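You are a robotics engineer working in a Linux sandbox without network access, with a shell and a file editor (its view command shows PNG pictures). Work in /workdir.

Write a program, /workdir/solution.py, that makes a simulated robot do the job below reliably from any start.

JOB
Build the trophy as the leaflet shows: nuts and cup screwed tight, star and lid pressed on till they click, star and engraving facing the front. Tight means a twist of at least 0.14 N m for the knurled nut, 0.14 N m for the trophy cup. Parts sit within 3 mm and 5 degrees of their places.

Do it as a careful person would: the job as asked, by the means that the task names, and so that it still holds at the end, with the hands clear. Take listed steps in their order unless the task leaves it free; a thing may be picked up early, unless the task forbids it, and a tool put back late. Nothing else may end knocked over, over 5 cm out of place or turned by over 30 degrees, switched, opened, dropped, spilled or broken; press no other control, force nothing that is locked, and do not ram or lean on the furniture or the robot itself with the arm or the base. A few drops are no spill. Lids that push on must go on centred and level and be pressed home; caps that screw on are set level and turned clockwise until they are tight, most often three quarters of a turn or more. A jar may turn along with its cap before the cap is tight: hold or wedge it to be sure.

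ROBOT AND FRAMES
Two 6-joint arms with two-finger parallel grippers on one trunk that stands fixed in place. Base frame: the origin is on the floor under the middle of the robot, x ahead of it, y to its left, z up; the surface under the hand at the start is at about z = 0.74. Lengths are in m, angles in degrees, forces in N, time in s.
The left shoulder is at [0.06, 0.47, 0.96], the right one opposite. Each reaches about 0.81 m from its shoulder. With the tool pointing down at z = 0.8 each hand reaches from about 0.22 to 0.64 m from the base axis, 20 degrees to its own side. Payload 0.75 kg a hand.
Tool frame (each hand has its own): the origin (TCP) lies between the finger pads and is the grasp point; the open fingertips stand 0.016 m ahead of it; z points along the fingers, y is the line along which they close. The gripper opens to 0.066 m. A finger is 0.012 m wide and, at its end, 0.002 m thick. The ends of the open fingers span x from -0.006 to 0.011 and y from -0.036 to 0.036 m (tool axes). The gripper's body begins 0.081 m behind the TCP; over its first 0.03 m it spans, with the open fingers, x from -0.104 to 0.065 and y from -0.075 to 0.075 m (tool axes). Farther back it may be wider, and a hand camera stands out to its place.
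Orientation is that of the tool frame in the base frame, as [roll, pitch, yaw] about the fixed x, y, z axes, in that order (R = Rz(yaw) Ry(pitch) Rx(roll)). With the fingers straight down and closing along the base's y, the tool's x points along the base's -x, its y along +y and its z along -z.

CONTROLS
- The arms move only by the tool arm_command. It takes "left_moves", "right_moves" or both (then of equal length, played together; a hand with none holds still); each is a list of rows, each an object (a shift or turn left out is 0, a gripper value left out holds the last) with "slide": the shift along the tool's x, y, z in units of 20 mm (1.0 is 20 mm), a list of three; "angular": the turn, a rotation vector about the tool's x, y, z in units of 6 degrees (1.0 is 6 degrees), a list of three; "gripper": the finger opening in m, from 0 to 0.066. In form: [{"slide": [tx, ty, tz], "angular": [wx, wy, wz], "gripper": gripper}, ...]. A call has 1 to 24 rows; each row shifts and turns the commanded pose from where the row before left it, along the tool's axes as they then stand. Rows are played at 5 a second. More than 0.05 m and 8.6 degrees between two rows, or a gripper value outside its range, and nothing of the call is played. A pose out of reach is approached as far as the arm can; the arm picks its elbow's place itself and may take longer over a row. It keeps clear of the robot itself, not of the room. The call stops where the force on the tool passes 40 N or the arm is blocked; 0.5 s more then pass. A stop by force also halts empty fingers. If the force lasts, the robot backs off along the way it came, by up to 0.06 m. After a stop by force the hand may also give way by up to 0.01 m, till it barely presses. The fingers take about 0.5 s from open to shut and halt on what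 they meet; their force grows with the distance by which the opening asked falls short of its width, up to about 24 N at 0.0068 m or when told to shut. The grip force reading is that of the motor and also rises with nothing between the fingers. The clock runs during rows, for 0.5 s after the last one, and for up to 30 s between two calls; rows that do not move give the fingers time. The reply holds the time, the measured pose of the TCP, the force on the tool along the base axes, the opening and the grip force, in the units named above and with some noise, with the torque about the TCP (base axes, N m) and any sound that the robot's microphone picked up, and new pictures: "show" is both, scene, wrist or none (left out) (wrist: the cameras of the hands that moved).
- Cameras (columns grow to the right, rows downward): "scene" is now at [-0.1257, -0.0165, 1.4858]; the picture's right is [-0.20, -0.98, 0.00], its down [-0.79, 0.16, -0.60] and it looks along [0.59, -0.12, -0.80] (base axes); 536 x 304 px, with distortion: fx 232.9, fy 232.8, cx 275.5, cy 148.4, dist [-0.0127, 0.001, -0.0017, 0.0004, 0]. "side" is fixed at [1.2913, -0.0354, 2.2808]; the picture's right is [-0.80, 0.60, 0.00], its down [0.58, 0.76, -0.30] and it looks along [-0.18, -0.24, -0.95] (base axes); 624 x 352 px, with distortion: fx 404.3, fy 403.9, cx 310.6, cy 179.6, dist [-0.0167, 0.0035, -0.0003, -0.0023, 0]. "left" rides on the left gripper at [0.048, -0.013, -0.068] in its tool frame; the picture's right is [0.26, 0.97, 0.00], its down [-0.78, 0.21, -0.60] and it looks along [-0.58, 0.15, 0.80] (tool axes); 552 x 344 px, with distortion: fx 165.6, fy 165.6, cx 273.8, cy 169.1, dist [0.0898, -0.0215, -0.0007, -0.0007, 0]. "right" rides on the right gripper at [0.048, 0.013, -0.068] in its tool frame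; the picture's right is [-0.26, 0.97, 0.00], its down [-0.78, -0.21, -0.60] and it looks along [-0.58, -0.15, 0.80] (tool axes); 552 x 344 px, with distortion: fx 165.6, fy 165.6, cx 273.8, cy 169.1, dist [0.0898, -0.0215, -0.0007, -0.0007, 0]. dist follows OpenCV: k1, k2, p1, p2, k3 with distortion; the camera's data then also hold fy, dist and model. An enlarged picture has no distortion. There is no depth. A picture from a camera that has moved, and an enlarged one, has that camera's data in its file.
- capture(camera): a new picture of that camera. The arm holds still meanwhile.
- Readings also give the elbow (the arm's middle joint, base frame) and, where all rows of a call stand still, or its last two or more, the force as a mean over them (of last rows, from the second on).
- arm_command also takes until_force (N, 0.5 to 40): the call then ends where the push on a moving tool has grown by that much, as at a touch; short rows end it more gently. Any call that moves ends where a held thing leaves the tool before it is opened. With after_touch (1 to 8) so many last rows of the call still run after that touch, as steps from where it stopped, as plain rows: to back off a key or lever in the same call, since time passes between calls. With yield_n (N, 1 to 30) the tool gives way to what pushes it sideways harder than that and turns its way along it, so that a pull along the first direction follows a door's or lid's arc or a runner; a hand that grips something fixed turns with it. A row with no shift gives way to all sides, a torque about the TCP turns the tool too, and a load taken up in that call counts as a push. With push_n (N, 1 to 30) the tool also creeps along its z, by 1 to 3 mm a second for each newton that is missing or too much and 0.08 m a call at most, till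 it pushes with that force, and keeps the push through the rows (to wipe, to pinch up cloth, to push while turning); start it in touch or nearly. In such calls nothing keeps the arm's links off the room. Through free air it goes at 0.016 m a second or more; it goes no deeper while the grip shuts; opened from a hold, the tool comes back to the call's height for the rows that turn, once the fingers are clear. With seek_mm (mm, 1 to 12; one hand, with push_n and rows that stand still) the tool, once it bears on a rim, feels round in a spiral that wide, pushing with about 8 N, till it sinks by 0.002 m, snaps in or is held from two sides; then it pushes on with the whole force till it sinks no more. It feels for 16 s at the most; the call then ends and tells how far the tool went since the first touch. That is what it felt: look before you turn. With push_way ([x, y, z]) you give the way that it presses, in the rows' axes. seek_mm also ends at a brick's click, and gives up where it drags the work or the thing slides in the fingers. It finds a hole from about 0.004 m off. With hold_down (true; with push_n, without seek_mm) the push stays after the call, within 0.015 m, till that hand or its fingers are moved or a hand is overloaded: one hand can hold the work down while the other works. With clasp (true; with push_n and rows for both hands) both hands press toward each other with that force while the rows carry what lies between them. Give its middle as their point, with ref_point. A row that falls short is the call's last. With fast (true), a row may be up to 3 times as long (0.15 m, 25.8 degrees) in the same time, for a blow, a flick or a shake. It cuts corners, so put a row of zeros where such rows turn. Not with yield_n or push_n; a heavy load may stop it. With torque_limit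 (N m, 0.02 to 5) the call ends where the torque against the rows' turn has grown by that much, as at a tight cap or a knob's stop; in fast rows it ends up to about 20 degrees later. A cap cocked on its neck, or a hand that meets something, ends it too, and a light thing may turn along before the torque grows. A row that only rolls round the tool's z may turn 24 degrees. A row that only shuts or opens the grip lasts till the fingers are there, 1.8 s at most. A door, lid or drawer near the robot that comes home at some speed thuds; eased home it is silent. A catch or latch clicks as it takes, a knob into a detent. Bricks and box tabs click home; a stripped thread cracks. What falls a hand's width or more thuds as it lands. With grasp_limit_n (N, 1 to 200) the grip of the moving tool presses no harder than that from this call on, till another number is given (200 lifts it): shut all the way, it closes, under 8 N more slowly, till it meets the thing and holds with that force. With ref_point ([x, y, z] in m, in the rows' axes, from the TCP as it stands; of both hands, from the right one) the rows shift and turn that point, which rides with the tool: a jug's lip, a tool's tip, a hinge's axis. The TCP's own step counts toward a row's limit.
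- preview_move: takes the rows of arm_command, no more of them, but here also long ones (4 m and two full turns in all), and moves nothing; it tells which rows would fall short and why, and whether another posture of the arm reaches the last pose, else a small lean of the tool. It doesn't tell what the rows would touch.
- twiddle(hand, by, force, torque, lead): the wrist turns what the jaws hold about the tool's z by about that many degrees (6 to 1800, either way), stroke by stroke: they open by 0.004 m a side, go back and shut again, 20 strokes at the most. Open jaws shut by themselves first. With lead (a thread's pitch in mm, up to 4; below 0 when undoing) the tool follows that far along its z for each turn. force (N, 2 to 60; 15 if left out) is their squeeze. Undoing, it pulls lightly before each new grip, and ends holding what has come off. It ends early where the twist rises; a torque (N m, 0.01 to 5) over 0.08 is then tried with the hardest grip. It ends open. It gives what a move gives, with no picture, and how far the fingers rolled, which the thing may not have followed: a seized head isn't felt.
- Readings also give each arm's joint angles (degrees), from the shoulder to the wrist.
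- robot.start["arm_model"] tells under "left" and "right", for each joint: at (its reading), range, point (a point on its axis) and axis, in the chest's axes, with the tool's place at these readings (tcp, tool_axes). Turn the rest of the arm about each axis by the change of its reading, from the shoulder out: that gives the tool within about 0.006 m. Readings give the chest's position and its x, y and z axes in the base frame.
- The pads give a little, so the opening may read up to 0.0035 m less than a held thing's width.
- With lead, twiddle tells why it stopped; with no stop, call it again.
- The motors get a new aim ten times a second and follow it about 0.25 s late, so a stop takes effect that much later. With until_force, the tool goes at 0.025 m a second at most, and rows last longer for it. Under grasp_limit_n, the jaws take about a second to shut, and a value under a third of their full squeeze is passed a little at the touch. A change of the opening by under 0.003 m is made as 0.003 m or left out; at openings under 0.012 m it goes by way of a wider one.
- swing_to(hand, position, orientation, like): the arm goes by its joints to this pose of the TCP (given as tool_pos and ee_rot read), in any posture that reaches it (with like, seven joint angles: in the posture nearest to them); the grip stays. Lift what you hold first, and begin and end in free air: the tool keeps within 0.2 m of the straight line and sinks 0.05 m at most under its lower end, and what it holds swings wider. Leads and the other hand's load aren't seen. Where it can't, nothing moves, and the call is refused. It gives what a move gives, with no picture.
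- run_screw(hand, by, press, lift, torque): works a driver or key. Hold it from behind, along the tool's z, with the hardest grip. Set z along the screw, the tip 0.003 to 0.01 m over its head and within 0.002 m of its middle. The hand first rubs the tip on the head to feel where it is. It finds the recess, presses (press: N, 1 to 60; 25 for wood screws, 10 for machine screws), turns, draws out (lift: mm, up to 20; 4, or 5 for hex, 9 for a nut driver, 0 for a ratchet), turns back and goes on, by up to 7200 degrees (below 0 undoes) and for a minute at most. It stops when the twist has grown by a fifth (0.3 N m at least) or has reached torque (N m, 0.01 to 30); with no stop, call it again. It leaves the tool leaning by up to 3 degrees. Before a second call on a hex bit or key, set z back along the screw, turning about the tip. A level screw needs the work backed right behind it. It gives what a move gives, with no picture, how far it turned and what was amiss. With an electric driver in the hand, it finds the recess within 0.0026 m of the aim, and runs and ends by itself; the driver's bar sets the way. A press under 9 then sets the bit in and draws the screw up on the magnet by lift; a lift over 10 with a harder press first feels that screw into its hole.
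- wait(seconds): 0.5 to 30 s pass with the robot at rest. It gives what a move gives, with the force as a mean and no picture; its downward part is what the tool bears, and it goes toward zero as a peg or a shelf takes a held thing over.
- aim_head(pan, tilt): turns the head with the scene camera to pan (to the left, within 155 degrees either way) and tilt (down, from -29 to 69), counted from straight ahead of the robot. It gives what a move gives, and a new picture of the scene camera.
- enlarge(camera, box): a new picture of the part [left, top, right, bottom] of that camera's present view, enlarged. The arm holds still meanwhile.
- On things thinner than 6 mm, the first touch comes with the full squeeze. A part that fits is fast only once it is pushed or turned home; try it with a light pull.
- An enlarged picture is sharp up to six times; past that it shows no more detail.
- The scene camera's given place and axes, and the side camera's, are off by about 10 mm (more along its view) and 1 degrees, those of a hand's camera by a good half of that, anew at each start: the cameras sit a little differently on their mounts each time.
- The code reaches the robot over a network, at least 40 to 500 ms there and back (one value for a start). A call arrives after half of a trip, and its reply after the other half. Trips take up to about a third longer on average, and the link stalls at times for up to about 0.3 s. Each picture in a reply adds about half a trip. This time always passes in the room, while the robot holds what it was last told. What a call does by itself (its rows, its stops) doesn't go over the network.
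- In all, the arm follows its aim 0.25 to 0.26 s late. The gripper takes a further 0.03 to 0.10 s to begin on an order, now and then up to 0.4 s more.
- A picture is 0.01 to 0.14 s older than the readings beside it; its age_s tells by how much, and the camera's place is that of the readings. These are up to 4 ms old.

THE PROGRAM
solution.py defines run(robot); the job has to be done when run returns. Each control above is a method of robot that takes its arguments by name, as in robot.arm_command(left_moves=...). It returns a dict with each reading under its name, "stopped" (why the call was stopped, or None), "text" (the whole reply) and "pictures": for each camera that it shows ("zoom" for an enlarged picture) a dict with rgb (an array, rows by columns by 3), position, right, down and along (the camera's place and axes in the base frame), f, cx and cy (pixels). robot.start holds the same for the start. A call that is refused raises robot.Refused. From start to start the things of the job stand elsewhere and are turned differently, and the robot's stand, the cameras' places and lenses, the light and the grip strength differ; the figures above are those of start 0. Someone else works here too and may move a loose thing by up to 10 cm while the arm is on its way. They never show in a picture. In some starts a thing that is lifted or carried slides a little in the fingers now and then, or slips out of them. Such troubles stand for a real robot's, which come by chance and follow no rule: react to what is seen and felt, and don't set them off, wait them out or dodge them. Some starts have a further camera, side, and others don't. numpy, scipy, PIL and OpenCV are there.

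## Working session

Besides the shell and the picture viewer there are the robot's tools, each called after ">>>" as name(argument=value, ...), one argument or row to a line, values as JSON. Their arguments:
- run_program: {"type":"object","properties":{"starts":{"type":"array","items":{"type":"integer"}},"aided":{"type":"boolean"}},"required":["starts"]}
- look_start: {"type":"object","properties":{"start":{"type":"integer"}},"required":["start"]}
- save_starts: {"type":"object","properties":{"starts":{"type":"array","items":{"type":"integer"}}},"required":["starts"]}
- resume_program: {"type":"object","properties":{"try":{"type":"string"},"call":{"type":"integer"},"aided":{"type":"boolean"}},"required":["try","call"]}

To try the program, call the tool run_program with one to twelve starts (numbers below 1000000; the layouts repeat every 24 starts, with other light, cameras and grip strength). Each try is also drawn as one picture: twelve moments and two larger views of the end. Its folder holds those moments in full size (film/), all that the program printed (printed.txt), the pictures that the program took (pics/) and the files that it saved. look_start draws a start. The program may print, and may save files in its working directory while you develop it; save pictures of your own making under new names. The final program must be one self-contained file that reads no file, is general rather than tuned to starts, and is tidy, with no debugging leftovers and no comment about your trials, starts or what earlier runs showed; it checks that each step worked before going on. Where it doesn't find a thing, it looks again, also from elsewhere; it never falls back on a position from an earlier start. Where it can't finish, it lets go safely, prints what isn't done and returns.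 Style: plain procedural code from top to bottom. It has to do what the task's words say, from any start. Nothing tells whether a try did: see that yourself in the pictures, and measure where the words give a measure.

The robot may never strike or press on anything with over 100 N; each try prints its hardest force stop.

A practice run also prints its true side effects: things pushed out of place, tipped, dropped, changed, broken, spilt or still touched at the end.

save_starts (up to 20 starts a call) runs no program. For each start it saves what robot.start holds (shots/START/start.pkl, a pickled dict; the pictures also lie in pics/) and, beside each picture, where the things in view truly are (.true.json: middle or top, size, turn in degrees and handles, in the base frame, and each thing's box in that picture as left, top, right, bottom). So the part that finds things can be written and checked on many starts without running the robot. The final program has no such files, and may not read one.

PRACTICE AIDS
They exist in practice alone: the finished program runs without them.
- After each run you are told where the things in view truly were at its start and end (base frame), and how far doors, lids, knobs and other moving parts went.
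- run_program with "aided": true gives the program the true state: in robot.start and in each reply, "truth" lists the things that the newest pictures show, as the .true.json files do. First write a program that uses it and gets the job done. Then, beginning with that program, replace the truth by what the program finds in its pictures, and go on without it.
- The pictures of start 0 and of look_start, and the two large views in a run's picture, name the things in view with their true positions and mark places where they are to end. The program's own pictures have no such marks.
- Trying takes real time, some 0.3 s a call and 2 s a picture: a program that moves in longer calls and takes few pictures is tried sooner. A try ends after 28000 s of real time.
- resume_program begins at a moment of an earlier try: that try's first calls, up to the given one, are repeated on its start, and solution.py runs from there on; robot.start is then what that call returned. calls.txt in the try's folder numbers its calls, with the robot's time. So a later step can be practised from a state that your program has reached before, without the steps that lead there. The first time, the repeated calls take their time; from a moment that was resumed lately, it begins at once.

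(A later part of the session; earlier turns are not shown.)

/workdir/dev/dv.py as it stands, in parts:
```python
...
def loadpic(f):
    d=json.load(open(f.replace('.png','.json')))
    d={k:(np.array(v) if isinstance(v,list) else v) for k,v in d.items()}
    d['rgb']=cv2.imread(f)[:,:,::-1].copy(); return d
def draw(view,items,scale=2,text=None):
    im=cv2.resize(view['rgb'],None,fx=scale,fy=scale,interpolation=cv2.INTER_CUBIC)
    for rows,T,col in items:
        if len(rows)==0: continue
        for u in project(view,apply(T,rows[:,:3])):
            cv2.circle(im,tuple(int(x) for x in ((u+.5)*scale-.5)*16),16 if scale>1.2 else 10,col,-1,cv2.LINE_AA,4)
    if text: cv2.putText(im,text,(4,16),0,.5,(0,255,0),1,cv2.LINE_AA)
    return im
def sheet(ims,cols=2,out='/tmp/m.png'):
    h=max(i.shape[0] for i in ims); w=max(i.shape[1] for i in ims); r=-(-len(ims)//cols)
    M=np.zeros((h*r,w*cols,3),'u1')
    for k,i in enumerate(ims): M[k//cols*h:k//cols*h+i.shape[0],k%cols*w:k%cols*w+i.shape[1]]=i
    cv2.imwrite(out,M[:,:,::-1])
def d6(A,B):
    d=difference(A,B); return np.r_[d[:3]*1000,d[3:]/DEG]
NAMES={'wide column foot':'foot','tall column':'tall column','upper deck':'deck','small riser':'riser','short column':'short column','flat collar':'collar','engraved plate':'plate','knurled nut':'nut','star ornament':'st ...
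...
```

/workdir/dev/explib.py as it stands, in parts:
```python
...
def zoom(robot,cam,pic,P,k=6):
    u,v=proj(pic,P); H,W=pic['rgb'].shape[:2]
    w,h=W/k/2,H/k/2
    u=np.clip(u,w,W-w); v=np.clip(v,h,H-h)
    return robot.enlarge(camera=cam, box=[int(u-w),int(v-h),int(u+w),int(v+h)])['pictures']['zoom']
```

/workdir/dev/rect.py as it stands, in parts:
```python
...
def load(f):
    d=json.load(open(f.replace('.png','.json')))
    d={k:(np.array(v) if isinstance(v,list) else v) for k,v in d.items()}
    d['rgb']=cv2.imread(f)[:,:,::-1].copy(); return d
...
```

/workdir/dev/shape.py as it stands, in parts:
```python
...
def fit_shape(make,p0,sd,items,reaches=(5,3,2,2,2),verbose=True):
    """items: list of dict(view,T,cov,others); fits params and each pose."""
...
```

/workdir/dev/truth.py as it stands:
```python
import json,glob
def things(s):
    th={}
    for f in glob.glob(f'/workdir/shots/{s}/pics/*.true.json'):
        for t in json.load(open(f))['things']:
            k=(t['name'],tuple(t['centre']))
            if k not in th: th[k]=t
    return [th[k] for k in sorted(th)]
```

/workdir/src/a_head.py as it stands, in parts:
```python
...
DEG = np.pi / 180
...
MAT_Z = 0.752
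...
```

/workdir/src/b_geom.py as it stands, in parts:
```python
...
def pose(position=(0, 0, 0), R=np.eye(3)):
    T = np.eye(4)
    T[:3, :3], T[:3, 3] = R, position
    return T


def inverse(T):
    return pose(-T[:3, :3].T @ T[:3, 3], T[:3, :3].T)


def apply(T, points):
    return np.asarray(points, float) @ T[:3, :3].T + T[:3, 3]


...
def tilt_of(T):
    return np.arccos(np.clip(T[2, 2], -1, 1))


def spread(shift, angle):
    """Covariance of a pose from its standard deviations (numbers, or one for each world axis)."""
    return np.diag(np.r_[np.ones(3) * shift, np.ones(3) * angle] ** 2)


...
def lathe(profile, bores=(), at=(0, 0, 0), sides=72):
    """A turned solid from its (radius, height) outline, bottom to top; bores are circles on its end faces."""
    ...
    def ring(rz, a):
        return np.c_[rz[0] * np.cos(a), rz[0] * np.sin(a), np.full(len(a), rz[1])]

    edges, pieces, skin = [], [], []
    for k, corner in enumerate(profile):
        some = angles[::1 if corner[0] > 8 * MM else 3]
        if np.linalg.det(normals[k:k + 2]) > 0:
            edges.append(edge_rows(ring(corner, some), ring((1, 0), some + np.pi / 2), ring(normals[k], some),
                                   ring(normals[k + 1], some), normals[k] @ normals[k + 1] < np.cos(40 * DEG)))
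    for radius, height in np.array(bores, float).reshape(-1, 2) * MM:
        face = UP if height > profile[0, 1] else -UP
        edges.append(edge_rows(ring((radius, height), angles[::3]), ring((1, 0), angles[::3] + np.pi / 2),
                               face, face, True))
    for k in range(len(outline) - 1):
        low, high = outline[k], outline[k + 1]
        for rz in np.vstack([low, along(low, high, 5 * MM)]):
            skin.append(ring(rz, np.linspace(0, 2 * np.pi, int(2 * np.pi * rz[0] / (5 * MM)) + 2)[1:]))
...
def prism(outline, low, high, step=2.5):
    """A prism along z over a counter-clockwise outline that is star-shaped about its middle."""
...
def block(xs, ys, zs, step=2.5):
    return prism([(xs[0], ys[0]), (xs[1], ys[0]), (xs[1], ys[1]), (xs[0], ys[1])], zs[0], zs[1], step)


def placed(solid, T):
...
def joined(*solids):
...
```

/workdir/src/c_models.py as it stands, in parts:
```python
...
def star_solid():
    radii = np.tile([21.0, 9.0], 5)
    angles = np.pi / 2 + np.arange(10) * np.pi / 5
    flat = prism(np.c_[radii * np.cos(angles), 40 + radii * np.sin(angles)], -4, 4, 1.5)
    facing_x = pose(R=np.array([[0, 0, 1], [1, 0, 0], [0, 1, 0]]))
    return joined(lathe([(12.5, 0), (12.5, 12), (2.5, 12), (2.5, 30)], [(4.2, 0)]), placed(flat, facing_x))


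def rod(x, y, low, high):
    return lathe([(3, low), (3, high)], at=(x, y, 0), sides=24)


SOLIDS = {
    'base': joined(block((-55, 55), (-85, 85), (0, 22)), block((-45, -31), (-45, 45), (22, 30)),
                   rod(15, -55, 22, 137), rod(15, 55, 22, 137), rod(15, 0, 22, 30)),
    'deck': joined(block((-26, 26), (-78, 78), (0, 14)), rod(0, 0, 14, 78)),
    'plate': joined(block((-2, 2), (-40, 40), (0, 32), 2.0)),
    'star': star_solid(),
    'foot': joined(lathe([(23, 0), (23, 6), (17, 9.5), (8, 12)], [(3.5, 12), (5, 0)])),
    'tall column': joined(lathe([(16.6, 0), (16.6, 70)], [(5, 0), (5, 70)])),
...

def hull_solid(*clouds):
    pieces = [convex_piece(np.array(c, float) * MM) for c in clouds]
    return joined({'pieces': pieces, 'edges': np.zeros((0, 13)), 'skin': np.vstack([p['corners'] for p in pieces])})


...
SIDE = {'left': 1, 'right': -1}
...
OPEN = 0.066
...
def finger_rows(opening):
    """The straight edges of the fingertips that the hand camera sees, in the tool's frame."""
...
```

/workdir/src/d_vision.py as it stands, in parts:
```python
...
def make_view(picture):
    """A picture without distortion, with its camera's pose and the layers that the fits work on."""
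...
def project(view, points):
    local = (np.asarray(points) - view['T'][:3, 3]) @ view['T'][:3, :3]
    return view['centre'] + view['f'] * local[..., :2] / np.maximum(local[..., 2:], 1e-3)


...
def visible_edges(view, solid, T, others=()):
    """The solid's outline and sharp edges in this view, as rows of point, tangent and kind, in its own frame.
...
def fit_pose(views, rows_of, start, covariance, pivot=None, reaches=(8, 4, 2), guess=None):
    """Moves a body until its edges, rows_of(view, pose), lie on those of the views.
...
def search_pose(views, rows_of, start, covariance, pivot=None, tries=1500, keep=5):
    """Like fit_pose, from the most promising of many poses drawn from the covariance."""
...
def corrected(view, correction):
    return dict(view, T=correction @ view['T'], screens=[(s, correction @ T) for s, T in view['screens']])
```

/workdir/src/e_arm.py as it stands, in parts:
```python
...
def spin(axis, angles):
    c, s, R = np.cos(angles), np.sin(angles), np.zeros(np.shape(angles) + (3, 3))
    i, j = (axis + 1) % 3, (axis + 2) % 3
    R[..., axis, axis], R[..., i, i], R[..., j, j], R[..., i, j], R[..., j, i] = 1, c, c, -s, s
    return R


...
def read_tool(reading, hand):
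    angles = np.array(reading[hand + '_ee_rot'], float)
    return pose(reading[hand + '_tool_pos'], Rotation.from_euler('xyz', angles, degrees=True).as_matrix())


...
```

View /tmp/m.png

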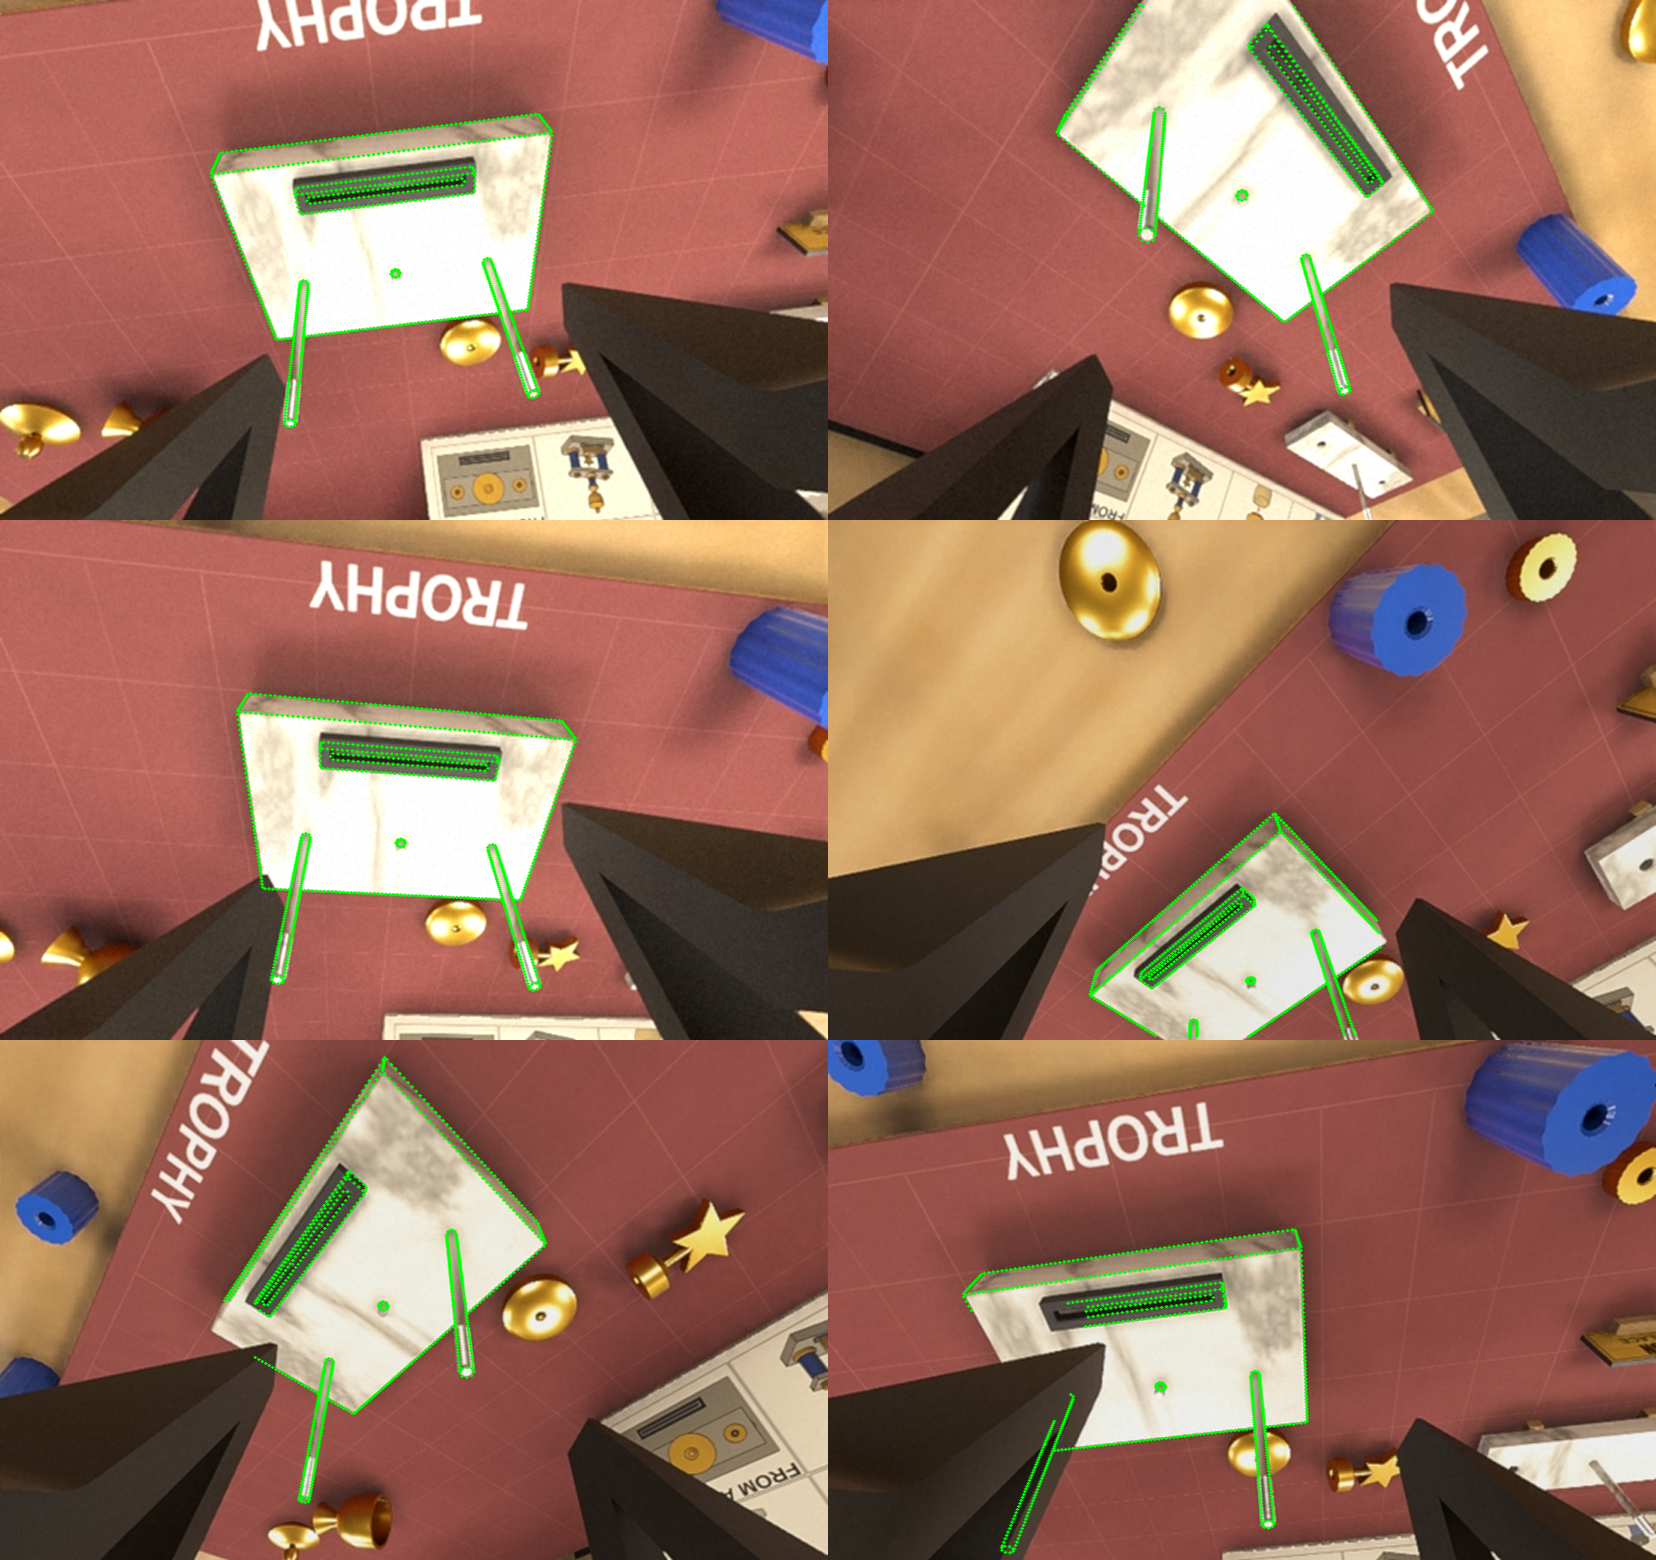

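```bash
cd /workdir; python - <<'E'
import re
s=open('src/c_models.py').read()
s=s.replace("lathe([(3, low), (3, high)]","lathe([(2.5, low), (2.5, high)]")
s=s.replace("""joined(block((-55, 55), (-85, 85), (0, 22)), block((-45, -31), (-45, 45), (22, 30)),
                   rod(15, -55, 22, 137), rod(15, 55, 22, 137), rod(15, 0, 22, 30)),""","""joined(block((-55, 55), (-85, 85), (3, 30)), block((-44.8, -33.2), (-45.6, 45.6), (30, 38)),
                   rod(14, -56, 30, 137.5), rod(14, 56, 30, 137.5), rod(14, 0, 30, 38)),""")
open('src/c_models.py','w').write(s)
E
cat > dev/m8.py <<'E'
from shape import *
b=np.array([.56,-.065]); mat=pose([b[0]+.145,b[1],MAT_Z])
TH=things(0)
bodies=[(SOLIDS[NAMES[t['name']]],pose([*t['centre'][:2],t['foot_top_z'][0]])) for t in TH if t['tilt']==0 and t['name'] in NAMES]
V={}
for f in sorted(glob.glob('runs/005_start0/pics/*zoom.png')):
    n=int(os.path.basename(f)[:3]); v=make_view(loadpic(f)); V[n]=v
    print(n,v['f'],v['T'][:3,3],v['T'][:3,2])
# big crops
def crop(n,box,s):
    im=V[n]['rgb'][box[1]:box[3],box[0]:box[2]]; return cv2.resize(im,None,fx=s,fy=s,interpolation=cv2.INTER_CUBIC)[::-1,::-1]
sheet([crop(11,(165,30,420,260),3),crop(64,(180,50,460,230),3),crop(31,(165,40,410,260),3),crop(35,(180,30,420,280),3),crop(40,(180,50,400,240),3),crop(54,(120,50,380,280),3)])
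E
python dev/m8.py
```

```text
6 505.1 [ 0.25 -0.26  0.83] [ 0.88  0.16 -0.45]
11 672.5 [ 0.32 -0.18  0.83] [ 0.76  0.44 -0.47]
16 1001.2 [ 0.37 -0.34  0.81] [ 0.94  0.18 -0.3 ]
21 672.5 [ 0.36 -0.41  0.81] [ 0.94 -0.16 -0.31]
26 671.9 [ 0.48 -0.39  0.82] [ 0.94 -0.15 -0.31]
31 589.7 [ 0.54 -0.35  0.82] [ 0.96 -0.15 -0.25]
35 425.6 [ 0.54 -0.26  0.84] [ 0.99  0.02 -0.16]
40 832.3 [ 0.54 -0.13  0.86] [ 0.92 -0.15 -0.35]
46 308.8 [ 0.33 -0.03  0.95] [ 0.87 -0.14 -0.47]
54 504.7 [0.37 0.06 0.87] [ 0.35 -0.5  -0.8 ]
59 506.8 [0.38 0.13 0.81] [ 0.32 -0.9  -0.29]
64 672.9 [0.32 0.17 0.81] [ 0.83 -0.5  -0.24]
69 422.5 [0.48 0.34 0.84] [ 0.7  -0.6  -0.39]
73 341.1 [0.54 0.36 0.86] [ 0.7 -0.6 -0.4]
```

View /tmp/m.png

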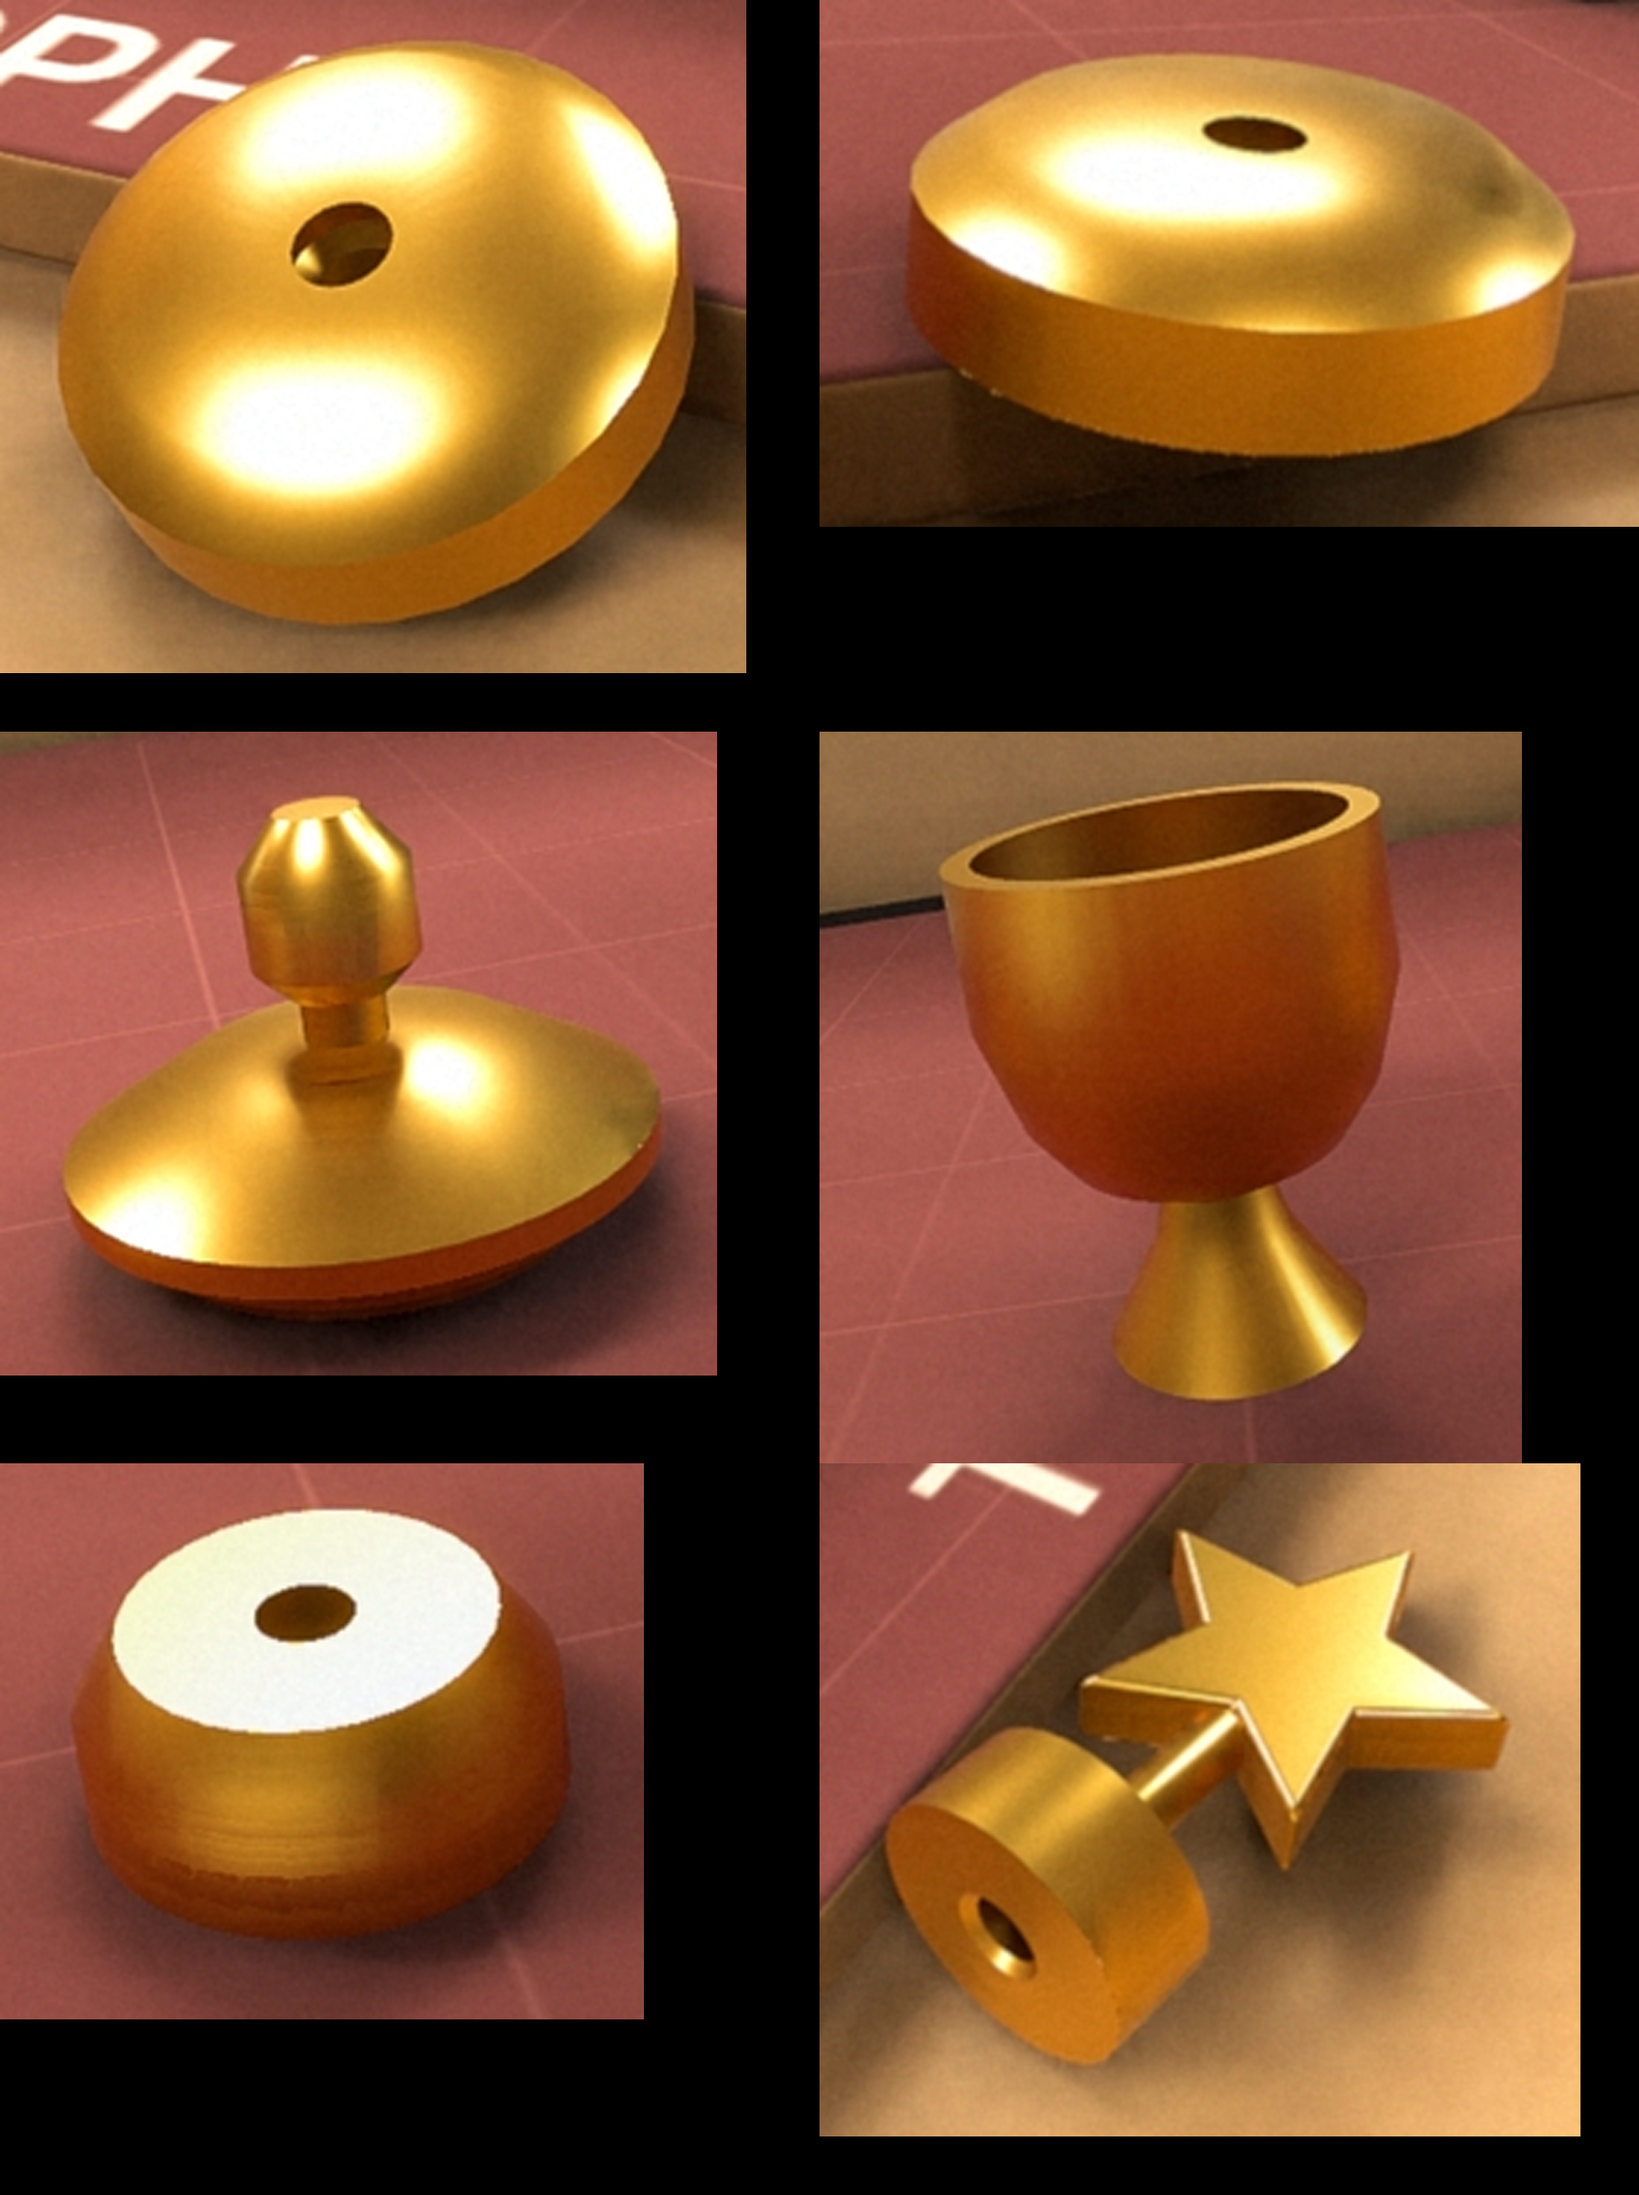

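```bash
cd /workdir; cat > dev/m8.py <<'E'
from shape import *
V={int(os.path.basename(f)[:3]):make_view(loadpic(f)) for f in sorted(glob.glob('runs/005_start0/pics/*zoom.png'))}
def star(p):
    R,r,t,hb,rs,bo=p; radii=np.tile([R,r],5); a=np.pi/2+np.arange(10)*np.pi/5
    flat=prism(np.c_[radii*np.cos(a),61-R+radii*np.sin(a)],-t,t,1.5)
    return joined(lathe([(12.5,0),(12.5,hb),(rs,hb),(rs,32)],[(bo,0)]),placed(flat,pose(R=np.array([[0,0,1],[1,0,0],[0,1,0]]))))
Rs=spin(2,-97*DEG)@spin(0,0)
def lying(c,az,tilt,h,roll=0):
    R=spin(2,az*DEG)@spin(1,tilt*DEG)@spin(2,roll*DEG); return pose(np.array(c)-R[:,2]*h/2,R)
J={
 'foot':(lambda p:joined(lathe([(23,0),(23,p[0]),(p[1],12)],[(p[2],12)])),[7,16,3.4],[(64,pose([.444,.095,.752])),(11,lying([.429,-.122,.754],180,21,.012))]),
 'lid':(lambda p:joined(lathe([(p[0],0),(p[0],p[1]),(28,p[1]),(28,p[2]),(p[3],p[4]),(p[5],p[6]),(p[5],p[7]),(p[8],p[9]),(p[8],p[10]),(p[11],39)])),[23,5,8,16,14,4,17,23,7.5,26,33,3.7],[(31,pose([.695,-.375,.752])),(26,pose([.695,-.375,.752]))]),
 'cup':(lambda p:joined(lathe([(p[0],0),(p[1],p[2]),(p[1],p[3]),(p[4],p[5]),(p[6],p[7]),(27,p[8]),(27,66)],[(p[9],66)])),[16,7,16,21,15,24,23,34,50,23.5],[(35,pose([.695,-.265,.752]))]),
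 'riser':(lambda p:joined(lathe([(18,0),(18,p[0]),(p[1],14)],[(p[2],14)])),[7,13.5,3.4],[(40,pose([.695,-.158,.752]))]),
 'collar':(lambda p:joined(lathe([(19,0),(19,p[0])],[(p[1],p[0])])),[8,5],[(21,pose([.498,-.429,.752]))]),
 'nut':(lambda p:joined(lathe([(p[0],0),(p[0],13)],[(p[1],13)])),[11.7,4],[(16,pose([.5,-.315,.752]))]),
 'short':(lambda p:joined(lathe([(p[0],0),(p[0],32)],[(p[1],32)])),[12.7,5],[(26,pose([.624,-.409,.752]))]),
 'tall':(lambda p:joined(lathe([(p[0],0),(p[0],70)],[(p[1],70),(p[1],0)])),[16.6,5],[(69,pose([.547,.231,.752])),(6,lying([.371,-.241,.756],-1,90,.07))]),
 'star':(star,[21,9,4,12,2.5,4.2],[(54,lying([.421,-.003,.749],-97,100,.061)),(59,lying([.421,-.003,.749],-97,100,.061))]),
}
ims=[]
for name,(make,p0,L) in J.items():
    print(name); S=make(np.array(p0,float)); items=[]
    for n,T in L:
        v=V[n]; cov=spread(.007,(8 if tilt_of(T)>.1 else 2)*DEG)
        f=search_pose([v],lambda v,T:visible_edges(v,S,T),T,cov,apply(T,S['middle']),6000,12); print('  ',n,d6(f['T'],T),f['share'].round(2))
        items.append(dict(view=v,T=f['T'],cov=spread(.005,2*DEG)))
    p=fit_shape(make,p0,[2]*len(p0),items,(12,8,6,4,3,3,2),False); print(p.round(1).tolist()); S=make(p)
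    for i in items:
        f=fit_pose([i['view']],lambda v,T:visible_edges(v,S,T),i['T'],spread(.005,2*DEG),None,(2,)); 
        c=project(i['view'],apply(i['T'],S['middle'])).astype(int); im=draw(i['view'],[(visible_edges(i['view'],S,i['T']),i['T'],(0,255,0))],1.5)
        c=(c*1.5).astype(int); x0=np.clip(c[0]-205,0,im.shape[1]-410); y0=np.clip(c[1]-205,0,im.shape[0]-410)
        im=im[y0:y0+410,x0:x0+410][::-1,::-1].copy(); cv2.putText(im,'%s %.2f'%(name,f['share']),(4,16),0,.5,(0,255,0),1); ims.append(im)
sheet(ims,4)
E
python dev/m8.py
```

```text
foot
   64 [-6.53 11.04 -0.45 -1.03  2.61  0.2 ] 0.64
   11 [-5.25  1.3  -1.07 -0.35 -0.88  1.35] 0.79
sd [0.04 0.05 0.04]
[7.6, 18.5, 3.4]
lid
   31 [-0.94  5.97 -1.36  1.14 -1.48  0.09] 0.58
   26 [ 7.69  5.96 -2.41  2.94 -0.2   0.02] 0.61
sd [0.1  0.06 0.05 0.32 0.16 0.07 2.   0.17 0.04 0.06 0.15 0.06]
[21.2, 5.7, 8.6, 15.7, 15.9, 3.9, 17.0, 21.2, 7.9, 24.7, 33.6, 4.0]
cup
   35 [-6.25  6.64 -1.99  0.96  1.46 -0.45] 0.7
sd [0.07 0.16 0.36 2.   0.23 0.17 0.2  0.39 0.4  0.17]
[16.8, 7.6, 15.1, 21.0, 17.3, 25.4, 22.8, 32.6, 46.3, 23.4]
riser
   40 [-2.48  3.7  -0.07  0.01 -3.61  0.33] 0.67
sd [0.13 0.03 0.04]
[7.8, 14.2, 3.4]
collar
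   21 [-4.25  6.42 -3.02  1.63 -0.66  0.05] 0.96
sd [0.04 0.05]
[7.9, 5.2]
nut
   16 [-4.87  4.99 -1.77  1.57 -1.09 -0.05] 0.71
sd [0.04 0.05]
[12.2, 4.1]
short
   26 [-4.15  6.02 -0.97  1.22 -1.28  0.26] 0.79
sd [0.04 0.09]
[12.8, 5.0]
tall
   69 [ 3.36  6.14  8.04 -3.05 -0.78 -0.11] 0.79
   6 [-7.03  5.68 -0.21 -1.67  0.06 -1.23] 0.62
sd [0.03 0.05]
[16.4, 4.8]
star
   54 [-8.2  -5.19  4.61 -3.63  1.81  1.02] 0.63
   59 [ 3.87  7.7   9.98  4.47  0.66 11.04] 0.45
sd [0.05 0.05 0.03 0.06 0.07 0.04]
[20.9, 9.5, 3.1, 10.8, 2.7, 3.2]
```

View /tmp/m.png

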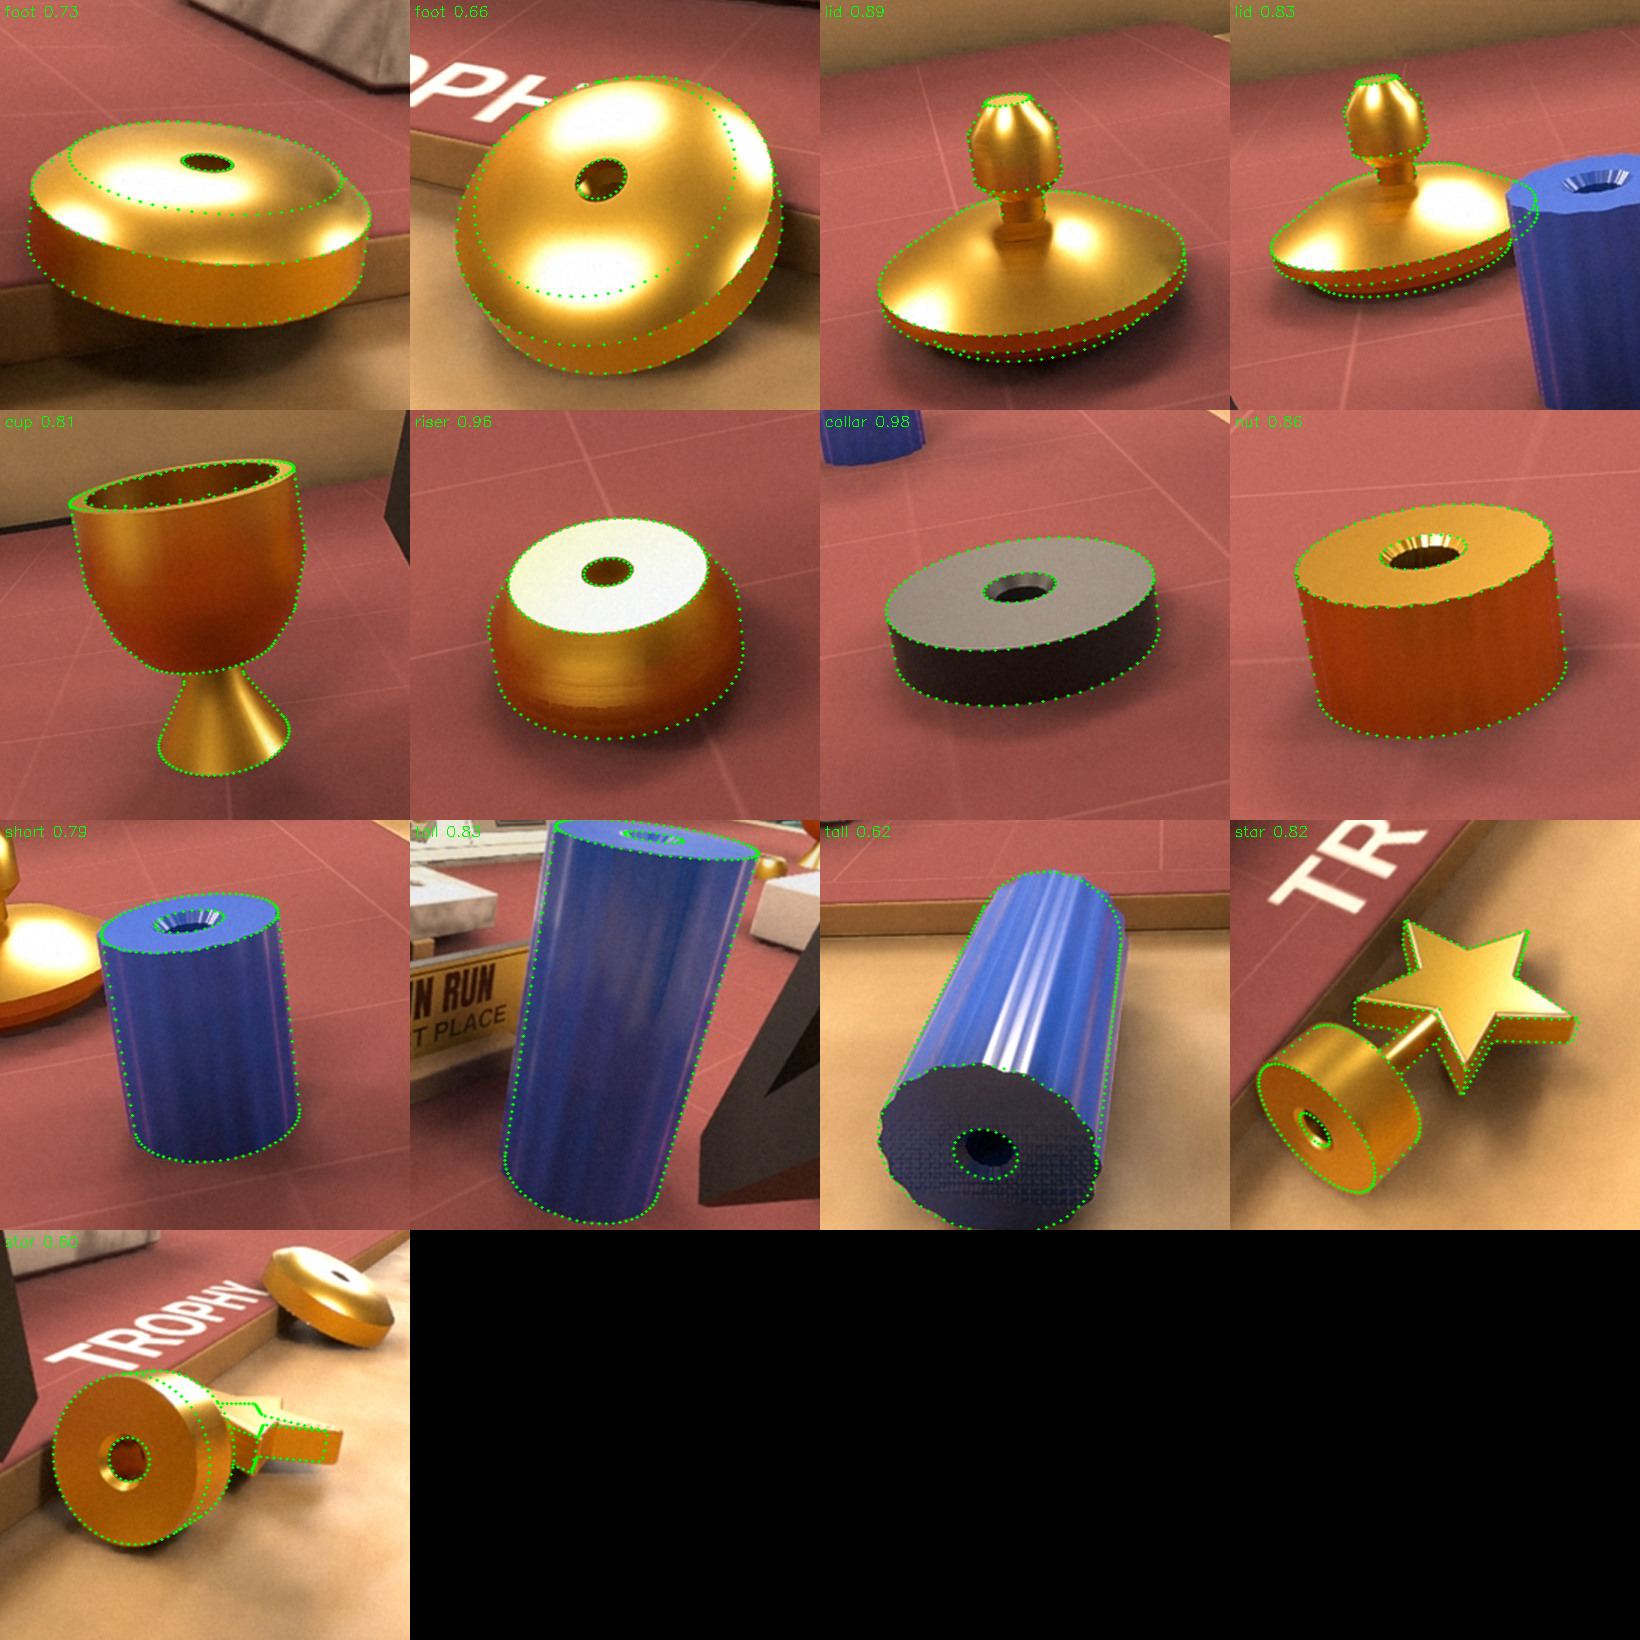

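```bash
cd /workdir; python - <<'E'
s=open('src/c_models.py').read()
a=s.index("    'foot': joined"); b=s.index("}\n\n\ndef hull_solid")
s=s[:a]+"""    'foot': joined(lathe([(23, 0), (23, 7.5), (18.3, 12)], [(3.4, 12), (5.1, 0)])),
    'tall column': joined(lathe([(16.6, 0), (16.6, 70)], [(5, 0), (5, 70)])),
    'short column': joined(lathe([(12.8, 0), (12.8, 32)], [(5, 0), (5, 32)])),
    'nut': joined(lathe([(12.1, 0), (12.1, 13)], [(4.1, 0), (4.1, 13)])),
    'riser': joined(lathe([(18, 0), (18, 7.8), (14.2, 14)], [(3.4, 14), (5.1, 0)])),
    'collar': joined(lathe([(19, 0), (19, 8)], [(5.1, 0), (5.1, 8)])),
    'cup': joined(lathe([(16.8, 0), (7.6, 15), (7.6, 21), (17.3, 25.4), (22.8, 32.6), (27, 46.3), (27, 66)],
                        [(23.4, 66), (4.1, 0)])),
    'lid': joined(lathe([(21.2, 0), (21.2, 5.7), (28, 5.7), (28, 8.6), (15.7, 15.9), (3.9, 18), (3.9, 21.2),
                         (7.9, 24.7), (7.9, 33.6), (4, 39)])),
"""+s[b:]
s=s.replace("np.tile([21.0, 9.0], 5)","np.tile([21.0, 9.5], 5)").replace("-4, 4, 1.5)","-3.2, 3.2, 1.5)").replace("[(12.5, 0), (12.5, 12), (2.5, 12), (2.5, 30)]","[(12.5, 0), (12.5, 11.5), (2.7, 11.5), (2.7, 32)]")
open('src/c_models.py','w').write(s)
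s=open('src/b_geom.py').read().replace("np.cos(40 * DEG)","np.cos(45 * DEG)"); open('src/b_geom.py','w').write(s)
E
cat > dev/m9.py <<'E'
from dv import *
D=pickle.load(open('runs/009_start11/log.pkl','rb'))
ims=[]
for k in (0,2,4,7):
    h,r,_,z=D['fing'][k]; v=corrected(make_view(z),inverse(read_tool(r,h))); v['rgb']=(255*(v['rgb']/255.)**.45).astype('u1')
    ims.append(draw(v,[(finger_rows(r[h+'_grip_width']),np.eye(4),(0,255,0))],1.5))
st=pickle.load(open('shots/3/start.pkl','rb'))
for h in SIDE:
    v=corrected(make_view(st['pictures'][h]),inverse(read_tool(st,h))); v['rgb']=(255*(v['rgb']/255.)**.45).astype('u1')
    ims.append(draw(v,[(finger_rows(OPEN),np.eye(4),(0,255,0))],1.5))
sheet(ims)
E
python dev/m9.py
```

```text
(no output)
```

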